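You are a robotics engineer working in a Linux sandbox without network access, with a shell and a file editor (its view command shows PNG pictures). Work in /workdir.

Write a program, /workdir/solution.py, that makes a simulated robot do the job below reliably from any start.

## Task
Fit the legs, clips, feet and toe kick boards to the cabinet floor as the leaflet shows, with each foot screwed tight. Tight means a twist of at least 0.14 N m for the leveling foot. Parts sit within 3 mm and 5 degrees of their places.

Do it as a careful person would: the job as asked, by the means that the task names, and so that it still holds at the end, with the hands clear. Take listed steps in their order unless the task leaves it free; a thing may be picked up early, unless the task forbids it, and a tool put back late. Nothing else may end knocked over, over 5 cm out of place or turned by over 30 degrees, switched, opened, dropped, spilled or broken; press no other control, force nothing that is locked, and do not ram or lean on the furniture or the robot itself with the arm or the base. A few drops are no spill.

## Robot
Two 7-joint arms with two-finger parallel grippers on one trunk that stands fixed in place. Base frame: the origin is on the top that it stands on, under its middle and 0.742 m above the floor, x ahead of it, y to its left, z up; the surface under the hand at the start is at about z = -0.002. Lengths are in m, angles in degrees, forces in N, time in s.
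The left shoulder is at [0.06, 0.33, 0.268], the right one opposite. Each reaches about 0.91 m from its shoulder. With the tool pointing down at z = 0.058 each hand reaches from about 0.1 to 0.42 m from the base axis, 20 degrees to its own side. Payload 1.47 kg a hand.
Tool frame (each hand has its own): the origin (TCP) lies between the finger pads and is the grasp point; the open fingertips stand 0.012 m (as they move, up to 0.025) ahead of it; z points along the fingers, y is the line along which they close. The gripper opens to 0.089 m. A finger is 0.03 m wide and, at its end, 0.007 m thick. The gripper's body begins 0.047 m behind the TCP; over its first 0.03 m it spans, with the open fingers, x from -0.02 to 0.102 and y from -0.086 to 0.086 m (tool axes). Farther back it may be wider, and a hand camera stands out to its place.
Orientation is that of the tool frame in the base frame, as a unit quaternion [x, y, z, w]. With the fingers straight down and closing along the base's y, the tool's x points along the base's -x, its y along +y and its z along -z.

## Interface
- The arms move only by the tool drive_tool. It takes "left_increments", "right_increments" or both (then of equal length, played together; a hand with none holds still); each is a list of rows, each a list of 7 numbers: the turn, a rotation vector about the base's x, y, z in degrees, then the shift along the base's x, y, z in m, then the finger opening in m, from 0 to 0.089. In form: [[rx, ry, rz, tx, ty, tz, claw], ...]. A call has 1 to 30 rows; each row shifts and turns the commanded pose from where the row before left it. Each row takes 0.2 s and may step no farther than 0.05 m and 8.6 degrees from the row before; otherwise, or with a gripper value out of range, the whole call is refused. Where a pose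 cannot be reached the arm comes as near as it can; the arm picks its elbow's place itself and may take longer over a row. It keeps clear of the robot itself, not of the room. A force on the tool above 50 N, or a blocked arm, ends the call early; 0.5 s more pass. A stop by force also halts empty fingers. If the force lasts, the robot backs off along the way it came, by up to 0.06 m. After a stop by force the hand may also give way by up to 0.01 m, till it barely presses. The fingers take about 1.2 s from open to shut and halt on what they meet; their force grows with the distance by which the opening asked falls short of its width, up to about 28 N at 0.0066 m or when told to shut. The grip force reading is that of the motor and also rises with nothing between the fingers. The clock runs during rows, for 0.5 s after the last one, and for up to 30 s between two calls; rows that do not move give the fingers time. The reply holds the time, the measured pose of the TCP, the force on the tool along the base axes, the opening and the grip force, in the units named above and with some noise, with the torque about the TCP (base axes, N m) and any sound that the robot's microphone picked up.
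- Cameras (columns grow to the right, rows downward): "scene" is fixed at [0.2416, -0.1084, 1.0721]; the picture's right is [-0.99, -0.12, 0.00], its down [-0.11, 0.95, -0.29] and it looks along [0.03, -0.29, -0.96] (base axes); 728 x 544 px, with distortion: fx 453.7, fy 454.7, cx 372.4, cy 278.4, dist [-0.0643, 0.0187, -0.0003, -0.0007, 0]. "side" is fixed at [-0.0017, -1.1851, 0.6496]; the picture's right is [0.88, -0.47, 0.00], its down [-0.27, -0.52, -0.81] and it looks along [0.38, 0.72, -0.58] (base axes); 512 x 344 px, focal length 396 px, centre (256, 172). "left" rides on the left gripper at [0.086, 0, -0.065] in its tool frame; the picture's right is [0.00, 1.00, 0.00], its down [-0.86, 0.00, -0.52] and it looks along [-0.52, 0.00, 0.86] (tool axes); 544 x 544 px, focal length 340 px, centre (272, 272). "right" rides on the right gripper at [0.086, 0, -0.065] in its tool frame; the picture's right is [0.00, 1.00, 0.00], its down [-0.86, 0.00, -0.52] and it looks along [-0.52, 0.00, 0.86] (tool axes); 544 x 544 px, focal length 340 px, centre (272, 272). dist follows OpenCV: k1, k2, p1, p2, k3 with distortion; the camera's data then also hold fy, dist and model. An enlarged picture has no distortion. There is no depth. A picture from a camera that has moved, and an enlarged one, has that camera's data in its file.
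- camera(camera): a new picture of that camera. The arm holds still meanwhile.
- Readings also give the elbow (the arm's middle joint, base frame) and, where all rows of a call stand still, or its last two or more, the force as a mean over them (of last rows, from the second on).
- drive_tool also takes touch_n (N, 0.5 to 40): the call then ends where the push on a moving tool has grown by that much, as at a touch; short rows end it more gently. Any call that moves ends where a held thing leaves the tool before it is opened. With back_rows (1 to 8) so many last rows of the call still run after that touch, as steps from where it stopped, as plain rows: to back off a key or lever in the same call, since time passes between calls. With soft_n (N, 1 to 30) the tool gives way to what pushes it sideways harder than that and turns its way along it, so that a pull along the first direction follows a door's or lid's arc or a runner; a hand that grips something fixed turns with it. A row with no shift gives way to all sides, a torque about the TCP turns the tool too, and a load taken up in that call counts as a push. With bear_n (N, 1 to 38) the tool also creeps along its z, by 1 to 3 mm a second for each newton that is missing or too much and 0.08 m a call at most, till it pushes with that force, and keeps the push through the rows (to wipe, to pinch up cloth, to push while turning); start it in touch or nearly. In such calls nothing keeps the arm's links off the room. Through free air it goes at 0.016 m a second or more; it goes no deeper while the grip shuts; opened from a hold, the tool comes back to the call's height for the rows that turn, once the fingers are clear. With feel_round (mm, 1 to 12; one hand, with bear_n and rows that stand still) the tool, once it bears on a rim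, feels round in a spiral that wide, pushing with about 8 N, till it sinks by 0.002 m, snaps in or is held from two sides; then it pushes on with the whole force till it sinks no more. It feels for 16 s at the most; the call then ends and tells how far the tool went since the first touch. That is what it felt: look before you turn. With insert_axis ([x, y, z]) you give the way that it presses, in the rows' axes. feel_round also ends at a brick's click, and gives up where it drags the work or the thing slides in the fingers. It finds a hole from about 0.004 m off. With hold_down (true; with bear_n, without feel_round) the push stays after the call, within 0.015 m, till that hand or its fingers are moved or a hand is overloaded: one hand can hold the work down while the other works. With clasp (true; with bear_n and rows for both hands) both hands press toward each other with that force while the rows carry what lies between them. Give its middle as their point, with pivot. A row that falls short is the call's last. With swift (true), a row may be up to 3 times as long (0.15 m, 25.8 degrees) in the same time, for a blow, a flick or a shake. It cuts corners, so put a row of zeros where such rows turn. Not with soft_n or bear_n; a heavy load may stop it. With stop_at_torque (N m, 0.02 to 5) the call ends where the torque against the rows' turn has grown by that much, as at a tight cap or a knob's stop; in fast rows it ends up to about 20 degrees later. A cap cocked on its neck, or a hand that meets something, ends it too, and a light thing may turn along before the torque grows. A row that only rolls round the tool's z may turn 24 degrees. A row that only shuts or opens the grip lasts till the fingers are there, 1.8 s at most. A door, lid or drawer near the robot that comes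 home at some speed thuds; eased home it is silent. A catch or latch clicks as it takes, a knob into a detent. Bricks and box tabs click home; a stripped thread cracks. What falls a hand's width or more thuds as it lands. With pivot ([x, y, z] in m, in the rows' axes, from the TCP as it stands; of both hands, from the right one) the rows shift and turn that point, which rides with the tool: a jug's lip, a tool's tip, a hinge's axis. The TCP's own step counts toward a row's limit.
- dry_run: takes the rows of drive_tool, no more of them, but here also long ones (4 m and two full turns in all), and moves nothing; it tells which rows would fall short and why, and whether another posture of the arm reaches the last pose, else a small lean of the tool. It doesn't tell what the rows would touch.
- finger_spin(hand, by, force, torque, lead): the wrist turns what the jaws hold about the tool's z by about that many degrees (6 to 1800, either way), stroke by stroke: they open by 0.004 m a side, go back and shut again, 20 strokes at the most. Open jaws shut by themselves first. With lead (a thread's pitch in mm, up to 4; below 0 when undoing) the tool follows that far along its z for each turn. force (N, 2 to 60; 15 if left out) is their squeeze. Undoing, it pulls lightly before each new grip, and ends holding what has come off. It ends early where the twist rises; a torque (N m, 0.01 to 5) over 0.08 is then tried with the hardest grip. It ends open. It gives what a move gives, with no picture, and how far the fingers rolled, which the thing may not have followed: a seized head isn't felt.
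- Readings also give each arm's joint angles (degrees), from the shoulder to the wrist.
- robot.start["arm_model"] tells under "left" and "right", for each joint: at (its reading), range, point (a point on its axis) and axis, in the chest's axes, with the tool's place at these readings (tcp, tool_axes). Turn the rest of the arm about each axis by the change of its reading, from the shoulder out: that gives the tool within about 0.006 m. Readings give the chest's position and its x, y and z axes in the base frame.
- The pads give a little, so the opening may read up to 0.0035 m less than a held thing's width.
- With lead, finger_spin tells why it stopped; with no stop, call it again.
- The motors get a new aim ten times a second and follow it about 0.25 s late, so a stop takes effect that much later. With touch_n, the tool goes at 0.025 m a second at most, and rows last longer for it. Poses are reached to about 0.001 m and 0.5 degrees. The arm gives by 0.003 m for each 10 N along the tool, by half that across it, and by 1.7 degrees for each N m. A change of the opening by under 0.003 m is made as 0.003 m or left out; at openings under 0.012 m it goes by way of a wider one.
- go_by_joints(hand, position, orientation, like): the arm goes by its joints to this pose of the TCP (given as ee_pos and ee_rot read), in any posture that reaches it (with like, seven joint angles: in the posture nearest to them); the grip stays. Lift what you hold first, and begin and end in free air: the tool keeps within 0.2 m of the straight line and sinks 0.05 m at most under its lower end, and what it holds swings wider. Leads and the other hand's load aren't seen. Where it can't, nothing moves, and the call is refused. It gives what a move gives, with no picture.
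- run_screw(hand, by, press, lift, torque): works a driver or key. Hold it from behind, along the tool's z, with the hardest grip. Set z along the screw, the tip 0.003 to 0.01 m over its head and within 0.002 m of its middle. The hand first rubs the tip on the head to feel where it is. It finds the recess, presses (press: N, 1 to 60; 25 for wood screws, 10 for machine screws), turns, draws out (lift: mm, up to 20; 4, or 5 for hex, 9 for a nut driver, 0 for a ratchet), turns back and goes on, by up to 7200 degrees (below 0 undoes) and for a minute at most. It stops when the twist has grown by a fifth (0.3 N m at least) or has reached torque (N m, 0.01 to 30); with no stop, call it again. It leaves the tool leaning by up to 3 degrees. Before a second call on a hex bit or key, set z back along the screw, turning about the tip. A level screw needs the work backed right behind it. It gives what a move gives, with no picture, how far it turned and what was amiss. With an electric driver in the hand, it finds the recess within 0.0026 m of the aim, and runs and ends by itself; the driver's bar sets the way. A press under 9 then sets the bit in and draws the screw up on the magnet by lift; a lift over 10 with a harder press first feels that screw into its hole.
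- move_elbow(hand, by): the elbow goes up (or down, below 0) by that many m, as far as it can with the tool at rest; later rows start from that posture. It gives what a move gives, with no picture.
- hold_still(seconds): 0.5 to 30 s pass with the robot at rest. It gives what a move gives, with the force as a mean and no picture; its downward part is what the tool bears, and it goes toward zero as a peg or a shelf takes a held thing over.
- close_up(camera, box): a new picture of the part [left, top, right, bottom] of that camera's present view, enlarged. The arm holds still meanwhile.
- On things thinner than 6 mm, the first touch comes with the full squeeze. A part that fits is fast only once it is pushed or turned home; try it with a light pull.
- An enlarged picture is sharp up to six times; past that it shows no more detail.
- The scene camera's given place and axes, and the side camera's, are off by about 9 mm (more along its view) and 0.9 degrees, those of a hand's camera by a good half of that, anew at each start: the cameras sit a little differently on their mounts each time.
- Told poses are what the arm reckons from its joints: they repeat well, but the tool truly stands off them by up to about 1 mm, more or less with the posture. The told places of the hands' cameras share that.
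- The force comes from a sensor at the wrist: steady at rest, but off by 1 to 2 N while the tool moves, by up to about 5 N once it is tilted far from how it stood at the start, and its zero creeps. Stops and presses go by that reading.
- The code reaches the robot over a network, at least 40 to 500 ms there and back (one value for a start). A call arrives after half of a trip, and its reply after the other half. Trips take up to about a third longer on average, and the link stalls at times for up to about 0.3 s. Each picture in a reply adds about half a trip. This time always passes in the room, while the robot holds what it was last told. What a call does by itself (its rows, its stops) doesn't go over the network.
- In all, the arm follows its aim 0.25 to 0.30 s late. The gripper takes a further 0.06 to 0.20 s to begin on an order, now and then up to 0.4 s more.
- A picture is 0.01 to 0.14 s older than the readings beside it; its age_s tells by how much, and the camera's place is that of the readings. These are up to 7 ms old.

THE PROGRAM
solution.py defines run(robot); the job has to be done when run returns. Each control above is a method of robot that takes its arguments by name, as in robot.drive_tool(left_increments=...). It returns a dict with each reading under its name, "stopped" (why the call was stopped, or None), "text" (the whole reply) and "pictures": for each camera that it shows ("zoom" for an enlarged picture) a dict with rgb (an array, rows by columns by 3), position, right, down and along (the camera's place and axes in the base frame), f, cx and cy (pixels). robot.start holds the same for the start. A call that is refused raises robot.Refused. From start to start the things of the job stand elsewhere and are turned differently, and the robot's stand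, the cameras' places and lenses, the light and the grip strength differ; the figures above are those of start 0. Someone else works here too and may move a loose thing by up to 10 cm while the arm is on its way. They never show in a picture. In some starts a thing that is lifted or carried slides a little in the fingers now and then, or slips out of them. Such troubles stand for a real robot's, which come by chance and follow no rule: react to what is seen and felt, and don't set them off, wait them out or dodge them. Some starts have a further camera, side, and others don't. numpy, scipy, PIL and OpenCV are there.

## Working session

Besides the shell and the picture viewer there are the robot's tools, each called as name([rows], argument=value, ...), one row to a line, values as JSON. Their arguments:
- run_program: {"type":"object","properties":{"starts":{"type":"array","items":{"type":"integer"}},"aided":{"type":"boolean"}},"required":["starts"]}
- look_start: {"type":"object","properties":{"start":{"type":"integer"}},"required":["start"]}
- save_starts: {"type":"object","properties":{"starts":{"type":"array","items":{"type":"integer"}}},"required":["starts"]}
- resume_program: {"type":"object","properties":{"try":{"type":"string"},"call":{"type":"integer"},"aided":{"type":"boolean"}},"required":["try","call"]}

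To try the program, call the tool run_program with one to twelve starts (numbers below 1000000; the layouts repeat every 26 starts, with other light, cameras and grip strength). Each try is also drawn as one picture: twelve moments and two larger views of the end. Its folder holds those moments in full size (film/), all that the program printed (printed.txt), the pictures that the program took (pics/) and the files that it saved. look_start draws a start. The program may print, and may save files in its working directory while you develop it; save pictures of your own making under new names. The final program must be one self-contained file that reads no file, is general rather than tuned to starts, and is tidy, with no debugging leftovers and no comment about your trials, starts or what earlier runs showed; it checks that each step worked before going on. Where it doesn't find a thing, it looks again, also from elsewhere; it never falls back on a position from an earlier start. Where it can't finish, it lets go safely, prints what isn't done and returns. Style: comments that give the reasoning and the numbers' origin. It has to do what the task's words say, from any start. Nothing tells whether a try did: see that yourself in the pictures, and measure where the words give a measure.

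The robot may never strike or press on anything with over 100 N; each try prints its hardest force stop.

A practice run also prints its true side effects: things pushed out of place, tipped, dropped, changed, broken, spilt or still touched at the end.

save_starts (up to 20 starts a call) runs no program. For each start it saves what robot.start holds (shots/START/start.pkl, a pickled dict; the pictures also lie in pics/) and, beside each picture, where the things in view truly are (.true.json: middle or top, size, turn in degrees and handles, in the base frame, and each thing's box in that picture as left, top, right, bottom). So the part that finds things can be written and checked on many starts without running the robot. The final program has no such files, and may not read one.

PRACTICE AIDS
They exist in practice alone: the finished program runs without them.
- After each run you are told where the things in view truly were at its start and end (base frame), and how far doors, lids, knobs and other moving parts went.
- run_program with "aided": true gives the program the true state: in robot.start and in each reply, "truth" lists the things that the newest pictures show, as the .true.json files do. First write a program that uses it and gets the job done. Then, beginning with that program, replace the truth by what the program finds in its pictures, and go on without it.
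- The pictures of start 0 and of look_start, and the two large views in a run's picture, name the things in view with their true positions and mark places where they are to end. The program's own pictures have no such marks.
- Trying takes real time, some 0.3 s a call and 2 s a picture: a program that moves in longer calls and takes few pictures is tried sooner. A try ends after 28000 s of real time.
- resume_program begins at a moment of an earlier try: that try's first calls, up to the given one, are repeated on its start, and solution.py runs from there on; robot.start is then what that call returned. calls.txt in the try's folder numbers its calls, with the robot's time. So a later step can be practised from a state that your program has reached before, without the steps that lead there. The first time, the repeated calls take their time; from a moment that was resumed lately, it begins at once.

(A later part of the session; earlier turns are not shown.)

```bash
cd /workdir && cat src/45_scene.py src/60_looking.py
```

```text
# ---------------------------------------------------------------- what is where

# What stands on the table at the robot's own place, sized from pictures: the camera pole with
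# its foot and bracket, and each arm's flange and cable plug.
FIXTURES = [cylinder(104, -20, 48, -5), box(185, 56, -20, 104, -30),
            cylinder(46, 0, 1000).at(shift(-8, 0, 100) @ turn('y', -11.7))]
FIXTURES += [block for y in (-330, 330)
             for block in (cylinder(128, -20, 25, 60, y), box(70, 70, -20, 110, -5, y))]

IN_REACH = (-160, -1200), (560, 1200)  # As far as the arms get with the tool down.
SPREAD = 640  # The work mat reaches this far to either side of the cabinet floor.
CONVINCING = 0.3  # Real things match by 0.4 to 0.8, chance likenesses by less than this.
ON_TABLE = 1, 1, 0, 0, 0, 1  # In which of the six ways a thing on the table can be off.


class Scene:
    """The things on the table, as last seen."""

    def __init__(self):
        self.things = []
        self.table = 0.0
        self.floor = self.mat = None
        self.hints = {}  # For each kind, where the last search saw something faintly like it.
        self.unseen = [box(600, 2400, 0, 275, 740)]  # Room for leaflets, till they are found.

    def all(self, kind):
        return [thing for thing in self.things if thing.kind is kind]

    def loose(self, kind):
        return [thing for thing in self.all(kind) if thing.seat is None]

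    def free_seats(self, kind):
        return [seat for seat in SEATS[kind]
                if not any(thing.seat is seat for thing in self.things)]

    def blocks(self, *without):
        return FIXTURES + self.unseen + [block for thing in self.things if thing not in without
                                         for block in thing.blocks()]

    def obstacles(self, *without):
        return self.blocks(*without) + [box(3000, 3000, -99, self.table - 1)]

    def skyline(self, *without, top=np.inf):
        """What long moves avoid: also the height of a board all over, since things get moved."""
        return self.blocks(*without) + [box(3000, 3000, -99, min(self.table + 100, top))]

    def gap(self, thing, pose):
        """How far a thing at this pose would be from all others."""
        skin = apply(pose, thing.kind.skin)
        return clearance(skin[None], np.zeros(len(skin)), self.blocks(thing))[0]

    @contextlib.contextmanager
    def supposing(self, things):
        """Lets these stand for all the things there are, to think ahead."""
        real, self.things = self.things, things
        yield
        self.things = real

    def area(self):
        """Two corners of the part of the table that goes with the cabinet floor."""
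        return np.clip(square(self.floor.middle(), SPREAD), *IN_REACH)

    def height(self, thing):
        """How far a part that is set in stands above its seat."""
        return thing.pose[2, 3] - self.floor.pose[2, 3] - thing.seat[2, 3]

    def upon_table(self, kind, pose):
        """A fit may sink a thing into the table by a mm or two, where no finger could follow."""
        return shift(z=max(self.table - apply(pose, kind.skin)[:, 2].min(), 0)) @ pose

    def on_work(self, thing):
        """Whether some of a thing lies over the cabinet floor."""
        skin = apply(inv(self.floor.pose) @ thing.pose, thing.kind.skin)
        return (np.abs(skin[:, :2]) < FLOOR.blocks[0].half[:2]).all(1).any()

    def forget(self, thing):
        """Drops a thing, and with a fitted one those that were on top of it."""
        self.things = [other for other in self.things if other is not thing and (
            thing.seat is None or other.seat is None or other.seat[2, 3] < thing.seat[2, 3]
            or not np.allclose(other.seat[:2, 3], thing.seat[:2, 3]))]

    def move(self, thing, pose):
        for fitted in self.things if thing is self.floor else ():
            if fitted.seat is not None:
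                fitted.pose = pose @ inv(thing.pose) @ fitted.pose
        thing.pose = pose

    def tell_way_round(self, thing, views):
        """Flips a part's pose, if the views have shown it that way round by more than a hint.
        Old evidence is capped, so that plain views from close by outweigh it."""
        def evidence(pose):
            weigh = {LEG: hole_evidence, FOOT: stem_evidence, BOARD: trim_evidence}[thing.kind]
            return weigh(pose, views, self.blocks(thing))

        if thing.kind.flips:
            other = max((thing.pose @ flip for flip in thing.kind.flips), key=evidence)
            thing.sure = min(thing.sure, 2) + evidence(thing.pose) - evidence(other)
            if thing.sure < -0.3:
                thing.pose, thing.sure, thing.seat, thing.home = other, -thing.sure, None, False

    def check_pins(self, board, views):
        """A board stands just as firmly with its pins beside the eyes, but views from all round
        then match it there by some 0.6, and in its seat by only 0.3."""
        blocks, seated = self.blocks(board), board.pose
        score, pose = max((settle(BOARD, seated @ shift(*step), views, blocks)
                           for step in ((0, 0), (12, 0), (-12, 0), (0, -10))), key=first)
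        beside = norm(apply(inv(seated) @ pose, BOARD.middle)[0, :2] - BOARD.middle[:2]) > 4
        if beside and score > 1.2 * match(BOARD, seated, views, blocks):
            board.pose, board.seat, board.home = pose, None, False

    def confirm(self, thing, views):
        """Whether the views show a thing about where it was; if so, its pose is updated."""
        kind, blocks = thing.kind, self.blocks(thing)
        if thing.seat is None:
            score, pose = settle(kind, thing.pose, views, blocks)
        else:
            score, pose = settle_over(kind, self.floor.pose, thing.seat, views, blocks)
        if score > CONVINCING:
            self.move(thing, self.upon_table(kind, pose))
            self.tell_way_round(thing, views)
            thing.home = thing.home and self.height(thing) < 4.5  # Heights are seen to 2 mm.
        # Fitted parts hide and shade each other, and one that was felt home needs less proof.
        return score > CONVINCING / (1 + thing.home)

    def sightings(self, thing, views):
        """How many of the views are near enough to a thing, and would show most of its top."""
        tops = thing.kind.tops(thing.kind.colour, thing.pose, thing.pose[:3, 3] + ABOVE)
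        return sum(view.sees(tops, self.blocks(thing)).mean() > 0.6
                   for view in views if apart(view.pose(), thing.pose) < 600)

    def follow_floor(self, views):
        """Seeks the cabinet floor afresh. If it was moved, a fit from its old pose can settle on
        the wrong edges and match half as well; a new pose has to beat that by more than chance."""
        floor, near = self.floor, square(self.floor.middle(), 150)
        best = max(1.15 * settle(FLOOR, floor.pose, views, FIXTURES)[0], CONVINCING)
        for pose in next(guesses(FLOOR, views, [], self.table, near, FLOOR.rests))[:3]:
            score, pose = settle(FLOOR, pose, views, FIXTURES)
            if score > best:
                best = score
                self.move(floor, pose @ turn('z', 180 * (pose[:, 0] @ floor.pose[:, 0] < 0)))

    def refresh(self, views, area):
        """Drops what the views ought to show and don't, and searches for all that is missing."""
        work_shows = sum(view.sees(self.floor.middle()[None])[0] for view in views) > 1
        if work_shows:
            self.follow_floor(views)
        self.confirm(self.floor, views)
        racks = self.all(STAND) + self.all(HOLDER)
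        self.search_seats(views)  # What has fallen into a seat hides the parts below it.
        for thing in list(self.things):
            # A fitted clip is mostly hidden, but it can go nowhere without its leg.
            stays = (thing.kind in (FLOOR, LEAFLET)
                     or thing.home and (thing.kind is CLIP or not work_shows))
            if not stays and self.sightings(thing, views) > 1 and not self.confirm(thing, views):
                self.forget(thing)
        self.search_seats(views)
        for board in self.all(BOARD):
            if board.seat is not None and self.sightings(board, views) > 2:
                self.check_pins(board, views)
        for kind in BOARD, STAND, HOLDER, LEG, CLIP, FOOT:
            self.search(kind, views, area, fallen=kind in SEATS)
        for rack in racks:  # One that hasn't turned up elsewhere lies under a fallen board.
            if rack not in self.things and self.lacks(rack.kind):
                self.things.append(rack)

    def search_seats(self, views):
        """Adds the missing parts that the views show in a free seat."""
        for kind in SEATS:
            for seat in self.free_seats(kind):
                thing = Thing(kind, self.floor.pose @ seat)
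                thing.seat = seat
                if self.lacks(kind) and self.confirm(thing, views):
                    self.things.append(thing)
                    if thing.seat is not None and self.height(thing) > ENTRY[kind] - 2:
                        thing.seat = None  # It only lies on the rim.

    def lacks(self, kind):
        return kind.count - len(self.all(kind))

    def taken(self, kind, pose):
        """Whether the table or a known thing is already where this one would be."""
        tops, skin = kind.tops(kind.colour, pose, pose[:3, 3] + ABOVE), apply(pose, kind.skin)
        alike = [block for thing in self.all(kind) for block in thing.blocks()]
        return (skin[:, 2].min() < self.table - 8
                or np.mean(clearance(tops[:, None], np.zeros(1), self.blocks()) < 2) > 0.3
                or np.mean(clearance(skin[:, None], np.zeros(1), alike) < 1) > 0.05)

    def lying(self, kind, views, area):
        """The likeliest poses, each after its match, for a thing that lies on the table."""
        blocks = self.blocks()
        for poses in guesses(kind, views, self.things, self.table, area, kind.rests):
            poses = [pose for pose in poses if not self.taken(kind, pose)][:15]
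            poses[1:] = sorted(poses[1:], key=lambda pose: -match(kind, pose, views, blocks, True))
            for pose in poses[:self.lacks(kind) + 2]:
                best = settle(kind, pose, views, blocks)
                for twin in kind.twins if best[0] > CONVINCING / 2 else ():
                    if apply(best[1] @ twin, kind.skin)[:, 2].min() > self.table - 5:
                        best = max(best, settle(kind, best[1] @ twin, views, blocks), key=first)
                yield best

    def leaning(self, kind, views, area):
        """The same for a part that leans on something or lies on top of it: on stand, cabinet
        floor or holder (17 to 26 mm high), on a socket (39) or flat on a fitted leg (106)."""
        rests = [shift(z=level) @ rest for level in (0, 21, 39) for rest in kind.leanings]
        rests.append(shift(z=106) @ rests[0])
        blocks = self.blocks()
        poses = [pose for each in guesses(kind, views, self.things, self.table, area, rests)
                 for pose in each[:3] if not self.taken(kind, pose)]
        poses.sort(key=lambda pose: -match(kind, pose, views, blocks, rough=True))
        return [lean(kind, pose, views, blocks) for pose in poses[:8]]

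    def search(self, kind, views, area, fallen=False, least=CONVINCING):
        """Adds the things of a kind that the views show and that aren't known yet."""
        lacking = None
        while self.lacks(kind) not in (0, lacking):  # Clear finds may crowd out faint ones.
            lacking, found = self.lacks(kind), list(self.lying(kind, views, area))
            found += self.leaning(kind, views, area) if fallen else []
            self.hints[kind] = []
            for score, pose in sorted(found, key=first, reverse=True):
                if score < CONVINCING / 2 or not self.lacks(kind) or self.taken(kind, pose):
                    continue
                thing = Thing(kind, self.upon_table(kind, pose))
                if score > least:
                    self.things.append(thing)
                    self.tell_way_round(thing, views)
                elif all(norm(hint - thing.middle()) > 150 for hint in self.hints[kind]):
                    self.hints[kind].append(thing.middle())


def hole_evidence(pose, views, blocks):
    """How much the views speak for a hole in a leg's upper end (above 0), or against it."""
    grid = np.mgrid[-4:5:4, -11:12:2, 85:86].reshape(3, -1).T
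    evidence = 0
    for view in views:
        sight = apply(inv(pose), view.pose()[:3, 3])[0] - [0, 0, 85]
        pixels = 16 * view.f * sight[2] / (sight @ sight)  # The narrow way across the 16 mm hole.
        # Three lines across the end face, square to the line of sight.
        points = apply(pose @ turn('z', 90 * (abs(sight[1]) > abs(sight[0]))), grid)
        if pixels > 4 and view.sees(points, blocks).all():
            tone = view.brightness(points.reshape(3, -1, 3)).mean(0)
            tone -= np.linspace(tone[:2].mean(), tone[-2:].mean(), len(tone))
            # The log brightness wavers by about 0.04 across a plain end, and by 0.3 across a hole.
            evidence += min(10 * np.ptp(tone) - 1.4, 1) * min(pixels / 8, 4)
    return evidence


def stem_evidence(pose, views, blocks):
    """The same for a foot's stem; from above, a foot that lies on its head looks much like one that
    stands. The stem's edges match by 0.3 to 0.7 where it is, and by about 0.1 where it isn't."""
    return sum(3 * (edge_match(STEM, pose, [view], blocks, doubt=2) - 0.25)
               for view in views if len(view.outline(STEM, pose, blocks)[0]) >= 8)


def trim_evidence(pose, views, blocks):
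    """The same for a board's gold stripe and steel brackets being where this pose has them."""
    evidence = 0
    for view in views:
        signs = list(view.marks(BOARD, 'gold', pose, blocks))
        for point in BOARD.tops('steel', pose, view.pose()[:3, 3]):
            points = point + np.outer((0, -11, 11), pose[:3, 0])
            if view.sees(points, blocks).all():
                # A lit board can be as bright as shaded steel, so the steel is held against what
                # lies beside it: its log brightness is 0.4 to 1.2 higher.
                steel, *beside = view.brightness(points[None])[0]
                signs.append(np.clip(2 * (steel - max(beside)), 0, 1))
        # Places without the trim give signs of about 0.1, those with it 0.7 and more.
        evidence += np.sum(np.subtract(signs, 0.3)) * min(200 / apart(view.pose(), pose), 1)
    return evidence


def settle(kind, pose, views, blocks):
    """From a rough pose on the table to the best one near it; returns its match first."""
    reaches = kind.grain * np.array([2, 1.5, 1, 0.5, 0.3])
    pose = fit(kind, pose, views, blocks, 3 * np.array(ON_TABLE) + 0.003, reaches)
    score = match(kind, pose, views, blocks)
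    if kind in SEATS and score > CONVINCING / 2 and len(views) > 2:
        return max((score, pose), lean(kind, pose, views, blocks), key=first)
    return score, pose


def lean(kind, pose, views, blocks):
    """The same for a part that may lean on something. With three more ways to fit it always
    matches a bit better, so its match is marked down."""
    pose = fit(kind, pose, views, blocks, [6] * 6, kind.grain * np.array([2, 2, 1.5, 1, 0.5, 0.3]))
    return match(kind, pose, views, blocks) / 1.15, pose


def settle_over(kind, floor, seat, views, blocks):
    """The same for a part in its seat, or anywhere on the straight way into it. A leg has play in
    its socket, so it may lean by a few degrees with all that it bears."""
    start = max((floor @ seat @ shift(z=height) for height in range(0, ENTRY[kind], 4)),
                key=lambda pose: match(kind, pose, views, blocks, rough=True))
    pose = fit(kind, start, views, blocks, (0.3, 0.3, 1, 0.003, 0.003, 1), (5, 3, 2, 1, 1))
    if match(kind, pose, views, blocks) < CONVINCING and len(views) > 2:
        pose = fit(kind, start, views, blocks, (0.1, 0.1, 1, 1, 1, 1), (8, 5, 3, 2, 1, 1),
                   floor @ shift(*seat[:2, 3], 21))
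        pose = pose if pose[2, 2] > np.cos(np.radians(5)) else start
    return match(kind, pose, views, blocks), pose


def square(point, half):
    return point[:2] - half, point[:2] + half
# ---------------------------------------------------------------- looking

# Places for the hand cameras (x, y, z) with the tool's yaw and lean. Between them they show all
# that the arms can reach from at least three sides, also behind boards and beside the arms' feet.
STATIONS = {
    'right': [(110, -660, 430, -90, 20), (330, -770, 450, -130, 20), (320, -610, 420, 170, 20),
              (540, -640, 520, -100, 20), (520, -380, 520, -20, 20), (320, -460, 420, 0, 15),
              (320, -290, 420, 70, 20), (320, -120, 420, 150, 20), (170, -90, 430, 90, 15)],
    'left': [(300, 450, 450, 20, 20), (500, 270, 520, 90, 20), (330, 200, 420, 0, 15),
             (170, 90, 430, -90, 15), (320, 40, 420, -170, 20), (480, -40, 520, -90, 20),
             (290, -200, 430, -10, 20)]}
# Further ones for work that lies far out to a side, given for the left.
OUTPOSTS = [(330, 900, 430, 30, 20), (190, 1030, 420, 90, 15), (60, 900, 420, 160, 20)]


class Watcher:
    """Keeps the scene up to date. Only the hand cameras are used: they show finer detail than the
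    fixed ones, and their errors can be measured by turning them."""

    def __init__(self, scene, mover):
        self.mover, self.scene = mover, scene
        self.cameras = {arm: Camera(mover.robot.start['pictures'][arm.name], arm.tool)
                        for arm in mover.arms}

    def picture(self, arm):
        picture = self.mover.call('camera', camera=arm.name)['pictures'][arm.name]
        return View(picture, self.cameras[arm],
                    np.vstack([each.balls() for each in self.mover.arms]))

    def visit(self, arm, tools):
        """The views with the tool at those of these poses that it can get to."""
        views = []
        for tool in tools:
            found = self.mover.reach(arm, [tool], arm.load(), self.scene.skyline(arm.held))
            if found:
                with contextlib.suppress(Refusal):
                    self.mover.travel(arm, found[0][0])
                    views.append(self.picture(arm))
        return views

    def call_at(self, arm, stations):
        back = shift(*-self.cameras[arm].mount[:3, 3])
        return self.visit(arm, [shift(x, y, z) @ down(yaw, lean) @ back
                                for x, y, z, yaw, lean in stations])

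    def sweep(self):
        """Views of the table in front of the robot."""
        return [view for arm in self.mover.arms[::-1]
                for view in self.call_at(arm, STATIONS[arm.name])]

    def outskirts(self):
        """Views of the work mat's end, if it lies beyond what a sweep shows well."""
        y = self.scene.floor.pose[1, 3]
        arm = self.mover.arms[int(y > 0)]
        return self.call_at(arm, [np.multiply(outpost, [1, arm.side, 1, arm.side, 1])
                                  for outpost in OUTPOSTS if outpost[1] < abs(y) + SPREAD - 100])

    def map_mat(self, views):
        """Points on the table, each with how far the work mat reaches all round it. What shows in
        another colour, and isn't a part, may be tape or someone else's."""
        (_, right), (far, left) = self.scene.area()
        grid = np.dstack(np.mgrid[40:far:10, right:left:10, 0:1]) + [0, 0, self.scene.table]
        points = grid.reshape(-1, 3)
        parts = [block for kind in SEATS for part in self.scene.all(kind)
                 for block in part.blocks()]
        mat = bare(points, views) | (clearance(points[:, None], np.zeros(1), parts) < 20)
        depth = distance_transform_edt(np.pad(mat.reshape(grid.shape[:2]), 1), 10)[1:-1, 1:-1]
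        return np.c_[points, depth.ravel()]

    def gaps_in_row(self, views):
        """Leaflets are propped up in a row behind the work, from the table's right end on. Wherever
        in that row neither a leaflet nor the bare mat was seen, there may be one more."""
        row = sorted(leaflet.pose[1::-1, 3].tolist() for leaflet in self.scene.all(LEAFLET))
        right = self.scene.mat[self.scene.mat[:, 3] > 10, 1].min()
        for y in np.arange(right + 120, IN_REACH[1][1], 60):
            x = np.interp(y, *np.transpose(row)) if row else IN_REACH[1][0]
            strip = np.linspace((x - 80, y, 0), (x + 80, y, 0), 9)
            if all(abs(y - at) > 250 for at, _ in row) and bare(strip, views).mean() < 0.3:
                yield box(240, 90, 0, 275, x, y)

    def facing(self, arm, point, distance, yaw, lean):
        """The tool's pose that brings a point above the picture's middle, clear of the fingers."""
        ahead = apply(self.cameras[arm].mount, distance * np.array([0, -0.25, 1]))[0]
        return shift(*point) @ down(yaw, lean) @ shift(*-ahead)

    def around(self, arm, point, distance, count):
        """Views of a point from up to `count` sides that differ as much as they can."""
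        options = []
        for lean, yaw in itertools.product((0, -20), range(0, 360, 30)):
            tool = self.facing(arm, point, distance, yaw, lean)
            found = self.mover.reach(arm, [tool], arm.load(), self.scene.skyline(arm.held))
            if found and found[1] > TRAVEL_ROOM / 2:
                options.append((found[0][0, 6], tool))
        chosen = options[:1]
        while len(chosen) < min(count, len(options)):
            chosen.append(max(options, key=lambda option: min(
                norm(step_to(option[1], tool)[3:]) for _, tool in chosen)))
        chosen.sort(key=first, reverse=bool(arm.joints[6] > 0))
        return self.visit(arm, [tool for _, tool in chosen])

    def look_round(self, point):
        """Brings the scene up to date near a point. Returns the views."""
        views = []
        for arm in sorted(self.mover.arms, key=lambda arm: norm(arm.tool[:3, 3] - point)):
            if len(views) < 3:
                views += self.around(arm, point, 400, 4)
        if views:
            self.scene.refresh(views, square(point, 260))
        return views

    def follow_hints(self):
        """Has a closer look at what may be a missing part."""
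        for kind, hints in list(self.scene.hints.items()):
            for hint in hints[:2]:
                if kind in SEATS and self.scene.lacks(kind):
                    self.look_round(hint)

    def look_again(self, point):
        """Looks round a point and then, if a part is still missing, at the whole table."""
        views = self.look_round(point)
        if any(map(self.scene.lacks, SEATS)):
            self.scene.refresh(views + self.outskirts() + self.sweep(), self.scene.area())
            self.follow_hints()
        for leg in self.scene.loose(LEG):
            # The hole of a leg that has fallen shows only from beyond its end.
            yaw = np.degrees(np.arctan2(leg.pose[1, 2], leg.pose[0, 2]))
            for side, arm in itertools.product((0, 180, 40, 140, 220, 320), self.mover.arms):
                if leg.sure < 1 and leg.pose[2, 2] < 0.9:
                    tool = self.facing(arm, leg.middle(), 280, yaw + side, -22)
                    self.scene.tell_way_round(leg, self.visit(arm, [tool]))

    def feel_table(self):
        """The table's height, from a touch on a bare place of the 18 mm cabinet floor."""
        places = (0, 0), (0, 80), (0, -80), (100, 0), (-100, 0)
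        for place, arm, yaw in itertools.product(places, self.mover.arms, range(0, 360, 30)):
            tool = self.scene.floor.pose @ shift(*place, 18 + fingertip(0)) @ down(yaw)
            found = self.mover.reach(arm, [shift(z=140) @ tool, shift(z=18) @ tool], hand_balls(0),
                                     self.scene.obstacles())
            if found and found[1] > TRAVEL_ROOM / 2:
                self.mover.travel(arm, found[0][0])
                arm.opening = 0
                self.mover.drive(arm, shift(z=18) @ tool, pace=15)
                if not self.mover.rise(arm, -36, pace=2, touch_n=3):
                    raise Setback('the cabinet floor was not felt where it was seen')
                height = arm.tool[2, 3] - fingertip(0) - 18
                self.mover.rise(arm, 140)
                self.mover.fingers(arm, WIDEST)
                return height
        raise Setback('the cabinet floor is out of reach')

    def calibrate(self, views):
        """Fits the cabinet floor and both cameras' errors at once: no other errors make one pose
        agree with views from all sides."""
        floor = self.scene.floor
        floor.pose = fit(FLOOR, floor.pose, views, FIXTURES, (20, 20, 0.003, 0.003, 0.003, 5),
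                         (16, 12, 8, 5, 3, 2, 1, 1), cameras=list(self.cameras.values()))
        self.scene.table = floor.pose[2, 3]

    def survey(self):
        """Finds the cabinet floor, the cameras' errors, the table's height and all the things."""
        scene = self.scene
        views = self.sweep()
        rough = next(guesses(FLOOR, views, [], scene.table, IN_REACH, FLOOR.rests))
        if not rough:
            raise Setback('the cabinet floor is not to be seen')
        scene.floor = Thing(FLOOR, rough[0])
        scene.things = [scene.floor]
        self.calibrate(views)
        views += self.outskirts()
        for arm in self.mover.arms[::-1]:
            views += self.around(arm, scene.floor.middle(), 290, 4)
        # A camera that sits higher on the hand looks just like a lower table; a touch tells which.
        scene.floor.pose[2, 3] = self.feel_table()
        self.calibrate(views)
        if match(FLOOR, scene.floor.pose, views, FIXTURES) < CONVINCING:
            raise Setback('the views of the cabinet floor do not agree')
        for view in views:
            view.mark_robot()
        scene.unseen = []
        # Print is full of edges, so chance likenesses of a leaflet match by up to 0.4.
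        scene.search(LEAFLET, views, ((400, -1100), (800, 900)), least=0.4)
        for kind in BOARD, STAND, HOLDER, LEG, CLIP, FOOT:
            scene.search(kind, views, scene.area())
        scene.mat = self.map_mat(views)
        scene.unseen = list(self.gaps_in_row(views))
        self.follow_hints()
```

```bash
cd /workdir && cat src/80_fitting.py && sed -n 1,243p src/50_motion.py
```

```text
# ---------------------------------------------------------------- handling and fitting

GIVE = 0.45  # The arm and the pads yield by this many mm for each newton along the tool.
# How far past the mouth a light push has to bring a part; one that sits on the rim stays at 0.
CAUGHT = {LEG: 4.0, CLIP: 1.8, FOOT: 2.5, BOARD: 1.8}
THREAD, PITCH = 12.0, 3.0  # A foot goes down its thread by this much in all, and in one turn.
TIGHT = 0.22  # N m: half as much again as the task asks, and less than turns the whole work.


class Fitter:
    """Takes parts, sets them down and fits them."""

    def __init__(self, scene, mover, watcher, planner):
        self.scene, self.mover, self.watcher, self.planner = scene, mover, watcher, planner

    def come_above(self, arm, thing, pose, grip):
        approach = self.planner.approach(arm, thing, pose, grip)
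        if not approach:
            raise Setback(f'the hand has no room at the {thing.kind.name}')
        self.mover.travel(arm, approach.high)
        return approach

    def lower(self, arm, *tools):
        """Moves through air that ought to be free, slowly enough to stop at a touch."""
        if self.mover.drive(arm, *tools, pace=5, touch_n=5):
            raise Setback('the hand met something on its way down')
        if apart(arm.tool, tools[-1]) > 3.5:
            raise Setback('the arm fell short of its aim')

    def close_on(self, arm, thing, grip):
        self.mover.fingers(arm, 0)
        if not -4.5 < arm.width - grip.width < grip.excess:  # The pads give by up to 3.5 mm.
            raise Setback(f'the fingers shut to {arm.width:.0f} mm on a {thing.kind.name}')

    def check_place(self, thing, views):
        """Updates a thing's pose. One that was missed before, and then found in place by a look
        from all round, just shows badly from here."""
        scene, planned = self.scene, thing.pose
        seen = (scene.confirm(thing, views) and  # It may have been moved between the views.
                match(thing.kind, thing.pose, views[-1:], scene.blocks(thing)) > CONVINCING / 3)
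        hidden = thing.kind is not FLOOR and not scene.sightings(thing, views)
        step = step_to(planned, thing.pose)
        if not (seen or hidden or thing.missed) or norm(step[:3]) > 8 or norm(step[3:]) > 30:
            thing.missed = not seen
            raise Setback(f'a {thing.kind.name} is not where it was')

    def take_hold(self, arm, thing, grip):
        """Looks at a thing from high above and from close by, and grips it where it is now."""
        thing.tries.append((arm, id(grip)))
        if abs(arm.opening - grip.opening()) > 3:
            self.mover.fingers(arm, grip.opening())
        approach = self.come_above(arm, thing, thing.pose, grip)
        spin = inv(thing.pose) @ approach.pose
        views = []
        for close in False, True:
            views.append(self.watcher.picture(arm))
            if thing.seat is not None:
                self.check_place(self.scene.floor, views)
            self.check_place(thing, views)
            tool = grip.on(thing.pose @ spin)
            tips = apply(tool, hand_balls(arm.opening)[:, :3])[:, 2].min()
            top = apply(thing.pose, thing.kind.skin)[:, 2].max()
            self.lower(arm, grip.on(thing.pose @ spin, top - tips + 14), *[tool] * close)
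        self.close_on(arm, thing, grip)
        arm.grip = grip
        return approach._replace(pose=thing.pose @ spin)

    def pick(self, arm, thing, grip):
        approach = self.take_hold(arm, thing, grip)
        arm.held, thing.missed = thing, False
        self.mover.rise(arm, approach.rise, pace=18)

    def let_go(self, arm):
        """Takes the load off the arm, so that it doesn't spring forward, and opens the fingers."""
        if arm.force[2] > 4:
            self.mover.rise(arm, GIVE * (arm.force[2] - 2), pace=4)
        arm.held = None
        self.mover.fingers(arm, min(arm.width + GAPE, WIDEST))

    def check_hold(self, arm, view):
        """Measures how the held thing lies between the pads; returns how far it has slid."""
        kind, before = arm.held.kind, arm.held.pose
        pads = arm.tool @ shift(z=fingertip(arm.width) - 10)

        def slid(pose):
            return norm(apply(pose, kind.skin) - apply(before, kind.skin), axis=1).max()

        def shown(pose, doubt=0.02):  # It is known to be there, even if the hand hides much of it.
            return edge_match(kind, pose, [view], (), doubt=doubt)

        def luck(pose):  # By chance alone a fit gains some 4% for each mm that it moves, up to 40%.
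            return min(1.05 + 0.04 * slid(pose), 1.45)

        kept = fit(kind, before, [view], (), (0.2, 0.2, 0.05, 0.01, 0.01, 0.01), (2, 1, 1), pads)
        options = [fit(kind, shift(z=-sunk) @ pads @ turn('y', swung) @ inv(pads) @ before, [view],
                       (), (3, 0.3, 3, 0.01, 5, 0.01), (8, 6, 4, 2, 1, 1), pads)
                   for sunk in (0, 12, 24, 36) for swung in both(0, 15, 30)]
        best = max(options, key=lambda pose: shown(pose, doubt=10) / luck(pose))
        pose = best if shown(best) / luck(best) > shown(kept) else kept
        if shown(pose) < CONVINCING:
            raise Setback(f'it is not clear how the {kind.name} lies in the fingers')
        arm.held.pose, arm.grip = pose, arm.grip._replace(tool=inv(pose) @ arm.tool)
        return slid(pose)

    def carry_above(self, arm, pose):
        """Brings the held thing high over a pose. Returns the approach and the view from there."""
        for _ in range(3):
            approach = self.come_above(arm, arm.held, pose, arm.grip)
            view = self.watcher.picture(arm)
            if self.check_hold(arm, view) < 4:
                return approach, view
        raise Setback(f'a {arm.held.kind.name} keeps sliding in the fingers')

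    def set_down(self, arm, goal):
        """Lowers the held thing onto the table, till it is felt to bear."""
        thing = arm.held
        approach = self.come_above(arm, thing, HOVER @ goal, arm.grip)
        tool = arm.grip.on(approach.pose)
        if not self.mover.drive(arm, tool, pace=5, touch_n=4):
            self.mover.drive(arm, shift(z=-15) @ inv(HOVER) @ tool, pace=1.5, touch_n=2.5)
        thing.pose = inv(HOVER) @ approach.pose
        self.let_go(arm)
        self.mover.drive(arm, arm.grip.on(approach.pose, approach.rise))

    def aim(self, arm, seat):
        """Brings the held part close over a seat. Returns the approach and the part's pose there.
        Part and seat are measured in one picture, so the errors of camera and arm cancel."""
        floor = self.scene.floor
        approach, view = self.carry_above(arm, self.planner.over(seat))
        spun = seat @ inv(self.planner.over(seat)) @ approach.pose
        self.check_place(floor, [view])
        self.lower(arm, floor.pose @ spun @ shift(z=ENTRY[arm.held.kind] + 28) @ arm.grip.tool)
        view = self.watcher.picture(arm)
        if self.check_hold(arm, view) > 8:
            raise Setback(f'a {arm.held.kind.name} slid in the fingers')
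        self.check_place(floor, [view])
        return approach, floor.pose @ spun

    def catches(self, arm, mouth, **feeling):
        """Whether a light push brings the held part past the mouth of its place."""
        rim = mouth @ arm.grip.tool
        if feeling:
            self.mover.drive(arm, arm.tool, bear_n=12, insert_axis=[0, 0, -1], **feeling)
        else:
            self.mover.drive(arm, shift(z=-12) @ rim, pace=1, touch_n=8)
        return rim[2, 3] - arm.tool[2, 3] > CAUGHT[arm.held.kind]

    def hook_on(self, arm, mouth):
        """A clip has no chamfer and only 0.6 mm of play a side, less than the arm can aim. So it is
        tilted, and its low corner is hooked over the leg's; the leg is loose and leans along.
        Returns whether that worked with any corner."""
        def tool(corner, out, up, tilt=8):
            return (mouth @ turn('z', corner) @ shift(out, 0, up) @ turn('y', tilt)
                    @ turn('z', -corner) @ arm.grip.tool)

        rooms = sorted((self.mover.room_to(arm, tool(corner, 3.5, 12)), corner)
                       for corner in (45, 135, 225, 315))
        for corner in [corner for room, corner in rooms[::-1] if room >= min(rooms[-1][0], 0)]:
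            self.lower(arm, tool(corner, 3.5, 9))
            if not self.mover.drive(arm, tool(corner, 3.5, -6), pace=1, touch_n=2):
                raise Setback('no leg was felt under a clip')
            # So tilted, it touches with its middle 0.4 mm and its corner 3.5 mm below the top.
            mouth = shift(z=arm.tool[2, 3] - tool(corner, 3.5, -0.4)[2, 3]) @ mouth
            self.mover.drive(arm, tool(corner, 3.5, 0.8), tool(corner, -2.5, 0.8),
                             tool(corner, -2.5, -1.8, tilt=0), pace=1.5, swing=2)
            if self.catches(arm, mouth):
                return True
            # A clip that has begun to bite would take the leg along; the tilt levers it off.
            self.mover.drive(arm, tool(corner, 0, 3), tool(corner, 0, 10), pace=1.5, swing=2)
        return False

    def set_in(self, arm, place):
        """Starts the held part into its place, and feels that it has caught."""
        kind = arm.held.kind
        mouth = place @ shift(z=ENTRY[kind])
        if kind is CLIP:
            caught = self.hook_on(arm, mouth)
        else:
            # A board's lower edge passes the eyes with 2 mm to spare, so it comes from outside.
            way = [shift(0, -4, 26), shift(0, -4, 8)] * (kind is BOARD) + [shift(z=5)]
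            self.lower(arm, *[mouth @ step @ arm.grip.tool for step in way])
            caught = self.catches(arm, mouth) or self.catches(arm, mouth, feel_round=4)
        if not caught:
            raise Setback(f'a {kind.name} did not go in')

    def push_home(self, arm, thing, place):
        """Pushes a gripped part down till it stops. The motors' lag adds up to 20 N to the first
        push and 7 N to the slower second one, so both stay under the robot's stop at 50 N."""
        for force, pace in (26, 3), (40, 1):
            seated = place @ arm.grip.tool
            self.mover.drive(arm, shift(z=-3 - GIVE * force) @ seated, pace=pace,
                             touch_n=float(np.clip(force - arm.force[2], 1, 40)))
            thing.home = arm.tool[2, 3] - seated[2, 3] < 2.5
            if thing.home:
                break

    def screw_home(self, arm, foot):
        """Turns a gripped foot down its thread, stroke by stroke, and tightens it."""
        mover, gripped, zero = self.mover, arm.tool, arm.torque[2]
        stroke = self.planner.stroke(arm, foot, arm.joints)
        if stroke < 20:
            raise Setback('the hand has no room to turn a foot')

        def rolled():
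            return (heading(gripped) - heading(arm.tool) + 5) % 360 - 5

        height, turned = min(self.scene.height(foot), THREAD), 0
        # A quick stroke would overrun the seat and swing the whole work round, so the last 2 mm
        # are turned slowly. Running free, the thread takes 0.04 N m.
        quick = (height - 2) / PITCH * 360
        for _ in range(int((quick + 900) / stroke) + 3):
            fast = np.clip(quick - turned, 0, stroke)
            seated = (mover.roll(arm, -fast, swing=20, bear_n=3, stop_at_torque=0.1)
                      or mover.roll(arm, fast - stroke, swing=4, bear_n=6, stop_at_torque=0.08))
            # From there the twist grows by 0.01 N m a degree. It reads true only at rest.
            for _ in np.arange(rolled(), min(rolled() + 24, stroke + 3), 1.5) if seated else ():
                mover.roll(arm, -1.5, swing=0.75, bear_n=8)
                foot.home = arm.torque[2] - zero > TIGHT
                if foot.home:
                    return
            turned += rolled()
            self.let_go(arm)
            mover.roll(arm, rolled(), swing=23)
            mover.drive(arm, shift(z=-min(turned / 360 * PITCH, height)) @ gripped)
            self.close_on(arm, foot, arm.grip)
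        raise Setback('a foot turns without getting tight')

    def leave(self, arm, thing, approach):
        """Lets go of a part in its seat, and sees from above that it stays there."""
        self.let_go(arm)
        self.mover.rise(arm, arm.frames(approach.high)[0, 6, 2, 3] - arm.tool[2, 3])
        views = [self.watcher.picture(arm)]
        self.check_place(self.scene.floor, views)
        if not self.scene.confirm(thing, views):
            raise Setback(f'a {thing.kind.name} is not seen in its place')

    def fit_part(self, plan):
        """Takes a part to its seat. A foot is left standing on its thread, to be gripped afresh."""
        thing, arm = plan.thing, plan.arm
        self.pick(arm, thing, plan.grip)
        approach, place = self.aim(arm, plan.goal)
        self.set_in(arm, place)
        thing.seat, thing.pose, thing.tries, arm.held = plan.goal, place, [], None
        if thing.kind is not FOOT:
            self.push_home(arm, thing, place)
        self.leave(arm, thing, approach)

    def finish(self, plan):
        """Grips a part that is started into its seat, and brings it home."""
        thing, arm = plan.thing, plan.arm
        approach = self.take_hold(arm, thing, plan.grip)
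        if thing.kind is FOOT:
            self.screw_home(arm, thing)
        else:
            self.push_home(arm, thing, shift(z=-self.scene.height(thing)) @ approach.pose)
        self.leave(arm, thing, approach)

    def put_down(self, arm, goal):
        self.carry_above(arm, HOVER @ goal)
        self.set_down(arm, goal)

    def move_aside(self, plan):
        self.pick(plan.arm, plan.thing, plan.grip)
        self.put_down(plan.arm, plan.goal)

    def hand_over(self, plan):
        """Lifts a fallen board, passes it to the other hand and stands it on the mat."""
        thing, giver, mover = plan.thing, plan.arm, self.mover
        taker, (grip, giving, taking) = mover.other(giver), plan.goal
        mover.fingers(taker, WIDEST / 2)
        self.pick(giver, thing, plan.grip)
        mover.travel(giver, giving[-1])
        mover.travel(taker, taking[0])
        self.check_hold(giver, self.watcher.picture(giver))
        self.lower(taker, thing.pose @ grip.tool @ shift(z=-50), thing.pose @ grip.tool)
        self.close_on(taker, thing, grip)
        self.let_go(giver)
        taker.held, taker.grip = thing, grip
        mover.drive(giver, giver.tool @ BACK_OFF, pace=12)
        self.put_down(taker, self.planner.resting_place(taker))

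    def slide(self, plan):
        """Slides a thing along the table, gripped or else under the shut fingertips."""
        thing, arm, mover = plan.thing, plan.arm, self.mover
        slide = plan.goal @ inv(thing.pose)
        approach = self.take_hold(arm, thing, plan.grip)
        gripped = arm.tool
        if plan.grip.width:
            mover.drive(arm, slide @ gripped, pace=4, touch_n=15)  # The floor slides at about 4 N.
            self.let_go(arm)
        else:
            mover.rise(arm, -14, pace=1, touch_n=2)
            mover.drive(arm, slide @ arm.tool, pace=4, bear_n=5)
        self.scene.move(thing, shift(*step_to(gripped, arm.tool)[:2]) @ thing.pose)
        mover.rise(arm, approach.rise)
        if not plan.grip.width:  # It may have turned or rolled under the fingertips.
            thing.missed = False
            self.watcher.look_round(thing.middle())
# ---------------------------------------------------------------- moving

# The least clearances. The tool reaches a pose to 1 mm and things are located to about 1 mm; the
# elbow gets only to within some degrees of the posture asked; and the robot refuses to bring a
# hand any nearer to its own links.
HAND_ROOM, ARM_ROOM, SELF_ROOM = 2.5, 15.0, 12.0
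TRAVEL_ROOM = 22.0  # Extra on long moves, which cut corners.
# The arms' columns as the robot reckons them, sized from where dry_run refuses to go.
COLUMNS = [cylinder(*size, 60, y) for y in (-330, 330)
           for size in ((116, 0, 300), (143, 34, 100), (126, 100, 160))]


def elbow_up(postures):
    """Postures with the elbow low, at the side or behind, are hard to get into and out of."""
    return (np.abs(postures[:, 2]) < 70) & (postures[:, 1] > -80)


class Mover:
    """Moves the arms clear of the things in the scene; the robot itself doesn't."""

    def __init__(self, robot, scene):
        self.robot, self.scene = robot, scene
        self.arms = [Arm('right', -1), Arm('left', 1)]
        self.busy = self.arms[0]  # The one that moved last.
        self.random = np.random.default_rng(0)
        for arm in self.arms:
            arm.read(robot.start)

    def other(self, arm):
        return self.arms[arm is self.arms[0]]

    def call(self, control, **arguments):
        try:
            reply = getattr(self.robot, control)(**arguments)
        except self.robot.Refused as refusal:
            raise Refusal(f'{control} was refused: {refusal}') from None
        for arm in self.arms if 'left_ee_pos' in reply else ():
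            arm.read(reply)
        for arm in self.arms:
            if arm.held and (arm.width < arm.grip.width / 2
                             or 'left the tool' in (reply.get('stopped') or '')):
                lost, arm.held = arm.held, None
                self.scene.things.remove(lost)
                raise Setback(f'a {lost.kind.name} slipped out of the fingers')
            if arm.held:
                arm.held.pose = arm.tool @ inv(arm.grip.tool)
        return reply

    def drive(self, arm, *ends, pace=25.0, swing=8.0, **guards):
        """Straight tool moves through these poses, `pace` mm or `swing` degrees a row at most.
        Returns whether one of the guards (options of drive_tool) ended them."""
        rows = []
        for start, end in zip((arm.tool, *ends), ends):
            step = step_to(start, end)
            count = int(max(norm(step[:3]) / pace, norm(step[3:]) / swing) - 1e-6) + 1
            rows += [np.r_[step[3:] / count, step[:3] / count / 1000, arm.opening / 1000]] * count
        for i in range(0, len(rows), 30):
            increments = {f'{arm.name}_increments': np.round(rows[i:i + 30], 6).tolist()}
            stopped = self.call('drive_tool', **increments, **guards)['stopped']
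            if stopped and not guards:
                raise Setback(stopped)
            if stopped:
                return True
        return False

    def rise(self, arm, height, **options):
        return self.drive(arm, shift(z=height) @ arm.tool, **options)

    def lift_clear(self, arm):
        """Goes straight up till the hand and its load are above all things on the table."""
        height = self.scene.table + 150 - apply(arm.tool, arm.load()[:, :3])[:, 2].min()
        if self.room(arm, arm.joints, arm.load(), self.scene.unseen) < 0:
            height = max(height, 60)
        if height > 0:
            self.rise(arm, height, pace=12)

    def roll(self, arm, angle, **options):
        """Turns the tool about the upright through it, anticlockwise from above."""
        count = int(np.ceil(abs(angle) / options['swing']))
        return self.drive(arm, *[moved(arm.tool, [0, 0, 0, 0, 0, angle * (i + 1) / count])
                                 for i in range(count)], **options)

    def fingers(self, arm, opening):
        arm.opening = opening
        self.drive(arm, arm.tool)

    def room(self, arm, postures, balls, blocks, now=False):
        """For each posture, the clearance to spare with these balls in the hand. The other arm is
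        taken as it stands `now`, or else as parked."""
        frames = arm.frames(postures)
        hand = apply(frames[:, 6], balls[:, :3]), balls[:, 3]
        other = self.other(arm)
        there = other.frames(other.joints if now else other.parked)
        other_balls = hand_balls(WIDEST)[::3]
        other_hand = apply(there[:, 6], other_balls[:, :3]), other_balls[:, 3]
        links = arm.shells(frames, range(1, 6))
        wrist, shoulder = arm.shells(frames, (4, 5)), arm.shells(frames, (0, 1))
        own = np.min([clearance(*hand, COLUMNS),
                      ball_gap(*hand, *arm.shells(frames, range(1, 5))),
                      ball_gap(*wrist, *shoulder) - SELF_ROOM,
                      ball_gap(*hand, *other.shells(there)) - FAR / 2,
                      ball_gap(*links, *other.shells(there)) - FAR,
                      ball_gap(*links, *other_hand) - FAR], 0)
        return np.min([own - SELF_ROOM, clearance(*links, blocks) - ARM_ROOM,
                       clearance(*hand, blocks) - HAND_ROOM], 0)

    def room_to(self, arm, tool):
        """The clearance to spare at the end of a straight move from where the arm is."""
        path = arm.follow(arm.joints, tool)
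        if path is None:
            return -FAR
        return self.room(arm, path[-1], hand_balls(arm.width), self.scene.obstacles(arm.held))[0]

    def gets_through(self, arm, posture, tools, balls, blocks):
        """Through how many of these poses straight moves get the tool, from this posture."""
        postures = [posture]
        for tool in tools:
            path = arm.follow(postures[-1], tool)
            if path is None:
                break
            postures.append(path[-1])
        room = self.room(arm, postures, balls, blocks)
        return int(np.argmin(np.r_[room[1:] >= min(room[0], 0), False]))

    def reach(self, arm, poses, balls, blocks):
        """A joint path for a straight move from the first pose to the last, and the clearance that
        it has to spare; or None. It is worked out backward, since the end is the tight part."""
        postures = arm.postures(poses[-1])
        postures = postures[elbow_up(postures)]
        # With joints 3 and 5 near zero the elbow is highest and the wrist far from its stops.
        strain = (np.abs(postures) @ [0.05, 0, 0.3, 0, 0.1, 0, 0]
                  + np.maximum(np.abs(postures[:, [3, 6]]) - [172, 150], 0) @ [3, 1])
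        for batch in np.array_split(np.argsort(strain), len(strain) // 50 + 1):
            room = self.room(arm, postures[batch], balls, blocks) if len(batch) else batch
            order = np.argsort(strain[batch] - 2 * np.minimum(room, TRAVEL_ROOM))
            for posture in postures[batch[order[room[order] >= 0]]][:20:4]:
                path = arm.follow(posture, poses[0])
                spare = -1 if path is None else self.room(arm, path, balls, blocks).min()
                if (spare >= 0 and elbow_up(path).all()
                        and all(np.abs(path[-1] - each).max() > 15 for each in arm.refused)):
                    return path[::-1], spare
        return None

    def waypoints(self, arm, goal):
        """Random postures through which the way to `goal` may lead, all with the tool downward:
        some with the hand just above the straight line, and many with it higher up."""
        nodes = arm.joints + self.random.choice([0, 0.5, 1], (240, 1)) * (goal - arm.joints)
        nodes += (self.random.normal([0, -15, 0, -25, 0, 35, 0], [20, 20, 10, 25, 20, 25, 40],
                                     nodes.shape) * self.random.uniform(0.2, 1.2, (240, 1)))
        nodes = list(np.clip(nodes, LOWEST + 10, HIGHEST - 10))
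        between = np.linspace(arm.joints, goal, 120)
        tools = arm.frames(between)[:, 6]
        tools[:, :3, 3] = self.random.normal(np.linspace(*tools[[0, -1], :3, 3], 120) + [0, 0, 40],
                                             [70, 70, 25])
        for near, tool in zip(between, tools) if arm.held else ():
            postures = arm.postures(tool)
            nodes += list(postures[np.argsort(norm(postures - near, axis=1))[:1]])
        return np.array(nodes)[arm.frames(nodes)[:, 6, 2, 2] < -0.5]

    def route(self, arm, goal, straight):
        """The postures to pass on the way to `goal`: none if it may go `straight` and can, else the
        shortest clear chain of waypoints."""
        start, balls = arm.joints, arm.load()
        tools = arm.frames([start, goal])[:, 6]
        lowest = apply(tools, balls[:, :3])[..., 2].min()
        blocks = self.scene.skyline(arm.held, top=lowest - TRAVEL_ROOM)
        room = functools.partial(self.room, arm, balls=balls, blocks=blocks, now=True)
        ends = room([start, goal])

        def clear(a, b):
            way = np.linspace(a, b, int(np.abs(b - a).max() / 3) + 2)
            # A tight end is left gradually: a quarter mm more for each degree away from it.
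            needed = [spare - 3 + np.abs(way - end).max(1) / 4
                      for end, spare in zip((start, goal), ends)]
            return (room(way) >= np.minimum(np.min(needed, 0), TRAVEL_ROOM)).all()

        if straight and clear(start, goal):
            return [goal]
        nodes = self.waypoints(arm, goal)
        nodes = np.vstack([start, goal, nodes[room(nodes) > min(TRAVEL_ROOM, ends.min() + 10)]])
        # A stop on the way takes as long as 40 degrees of travel. A part is carried low, so that
        # it doesn't bounce far if it slips: each mm of extra height counts as a degree.
        costs = np.abs(nodes[:, None] - nodes).max(2) + 40
        if arm.held:
            costs += np.maximum(arm.frames(nodes)[:, 6, 2, 3] - tools[:, 2, 3].max(), 0)
        costs[0, 1] = costs[1, 0] = np.inf
        checked = set()
        while len(checked) < 400:
            before = dijkstra(costs, indices=1, return_predecessors=True)[1]
            chain = [0]
            while chain[-1] > 1 or len(chain) == 1:
                chain.append(before[chain[-1]])
            if chain[-1] < 0:
                break
            for a, b in zip(chain, chain[1:]):
                if (a, b) not in checked:
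                    checked.add((a, b))
                    if not clear(nodes[a], nodes[b]):
                        costs[a, b] = costs[b, a] = np.inf
                        break
            else:
                return list(nodes[chain[1:]])
        return None

    def swing_through(self, arm, stops):
        """Goes by the joints through these postures; False if the robot refuses one."""
        while stops:
            tools = arm.frames(np.linspace(arm.joints, stops[0], 9))[:, 6]
            way = tools[:, :3, 3]
            # go_by_joints takes another way if the tool strays 200 mm or sags 50 mm on this one,
            # and it carries nothing while a joint turns by much more than half a turn.
            strays = norm(np.cross(way - way[0], unit(way[-1] - way[0])), axis=1).max()
            if (strays > 150 or way[:, 2].min() < way[[0, -1], 2].min() - 35
                    or np.abs(stops[0] - arm.joints).max() > 180):
                stops.insert(0, (arm.joints + stops[0]) / 2)
                continue
            try:
                reply = self.call(
                    'go_by_joints', hand=arm.name, position=(way[-1] / 1000).tolist(),
                    orientation=Rotation.from_matrix(tools[-1, :3, :3]).as_quat().tolist(),
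                    like=(stops.pop(0) * arm.signs).tolist())
            except Refusal:
                return False
            if reply['stopped']:
                raise Setback(reply['stopped'])
        return True

    def travel(self, arm, goal):
        """Brings an arm to a posture, with whatever its hand holds. An idle arm makes way."""
        if goal is not arm.parked and not self.other(arm).held:
            self.park(self.other(arm))
        self.busy = arm
        for attempt in range(6):
            stops = self.route(arm, goal, straight=not attempt)
            if stops and self.swing_through(arm, stops):
                self.call('hold_still', seconds=0.5)  # The arm is not quite at rest yet.
                return
        arm.refused.append(goal)
        raise Refusal(f'the {arm.name} arm has no clear way')

    def park(self, arm):
        if apart(arm.tool, arm.frames(arm.parked)[0, 6]) > 20:
            self.travel(arm, arm.parked)
```

```bash
cd /workdir && cat dev/t_rum.py dev/ed.py dev/par.sh; ls dev runs | head -120; df -h . | tail -1; nproc; free -g | head -2
```

```text
import sys; sys.path.insert(0,'/workdir/dev')
from t_hole import *
# t_rum.py run:a-b : redo the refresh with these views
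run,ns=sys.argv[1].split(':'); a,b=map(int,ns.split('-')); V=list(iv(run.replace('_','_start'),lambda r:a<=r['n']<=b)); S=V[0].S
c=np.mean([v.pose()[:3,3]+v.pose()[:3,:3]@[0,-100,400] for v in V],0); old=list(S.things); t0=time.time()
S.refresh(V,square(c,260) if len(V)<9 else S.area()); T=[x for v in V for x in v.rec['truth']]
def d(t):
    C=[x for x in T if x['name'].split()[-1]==t.kind.name.split()[-1]]
    x=min(C,key=lambda x:norm(1000*np.array(x['centre'])-t.middle())) if C else dict(centre=0,tilt=0)
    return '%s %s t%.0f m%.2f sure%.1f true-est %s t%s'%(t.kind.name,t.middle().round(),np.degrees(np.arccos(np.clip(t.pose[2,2],-1,1))),match(t.kind,t.pose,V,S.blocks(t)),t.sure,(1000*np.array(x['centre'])-t.middle()).round(),x['tilt'])
print(sys.argv[1],len(V),'%.0fs'%(time.time()-t0),'gone',[d(t) for t in old if t not in S.things],'new',[d(t) for t in S.things if t not in old],'lacks',[k.name for k in SEATS if S.lacks(k)])
def sub(f,a,b):
    f='/workdir/src/'+f.replace('.py','')+'.py' if '/' not in f else f
    s=open(f).read(); assert s.count(a)==1,(f,a[:60],s.count(a)); open(f,'w').write(s.replace(a,b))
def between(f,a,b,new):
    "replace from the start of a up to (not including) b; b None = end"
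    f='/workdir/src/'+f.replace('.py','')+'.py' if '/' not in f else f
    s=open(f).read(); assert s.count(a)==1,(f,a[:60],s.count(a)); i=s.index(a); j=len(s) if b is None else s.index(b,i+1)
    open(f,'w').write(s[:i]+new+s[j:])
#!/bin/bash
# par.sh script args... : two at a time
export OMP_NUM_THREADS=1 OPENBLAS_NUM_THREADS=1; s=$1; shift; printf '%s\n' "$@" | xargs -P2 -n1 python3 /workdir/dev/$s
dev:
__pycache__
build.py
crop.py
ed.py
ev.sh
h_bdrop.py
h_drop.py
h_log.py
h_open.py
h_pinch.py
h_rest.py
h_self.py
h_survey.py
h_x.py
h_y.py
kin.py
lg.sh
lib0.py
ls.sh
meas.py
mont.py
ov.py
par.sh
show.py
sol.py
t_axes.py
t_bhold.py
t_board.py
t_bounce.py
t_bseat.py
t_clip.py
t_close.py
t_dbg.py
t_fall.py
t_ff.py
t_foot.py
t_hold.py
t_hold2.py
t_hole.py
t_hole2.py
t_leaf.py
t_lock.py
t_mc.py
t_plan.py
t_raise.py
t_resurvey.py
t_rum.py
t_search.py
t_self.py
t_shift.py
t_slip.py
t_slips.py
t_steel.py
t_stem.py
t_stuck.py
t_tmp.py
t_trim.py
t_use.py
vt.py

runs:
003_start0
004_start0
005_start0
006_start0
007_start0
008_start0
009_start0
009_start1
009_start2
009_start3
009_start4
009_start5
010_start0
010_start13
010_start16
010_start2
011_start1
011_start19
011_start21
011_start23
011_start4
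011_start7
011_start8
011_start9
012_start0
013_start0
013_start13
013_start7
013_start8
014_start13
015_start13
016_start13
017_start0
018_start0
018_start13
018_start7
018_start8
019_start13
020_start13
021_start0
021_start3
021_start5
021_start8
022_start0
022_start3
022_start5
022_start8
023_start0
023_start26
023_start52
023_start78
024_start26
025_start26
026_start26
027_start26
028_start26
029_start10
029_start11
/dev/vda        252G   13G   69G  16% /
2
               total        used        free      shared  buff/cache   available
Mem:               3           0           3           0           0           3
```

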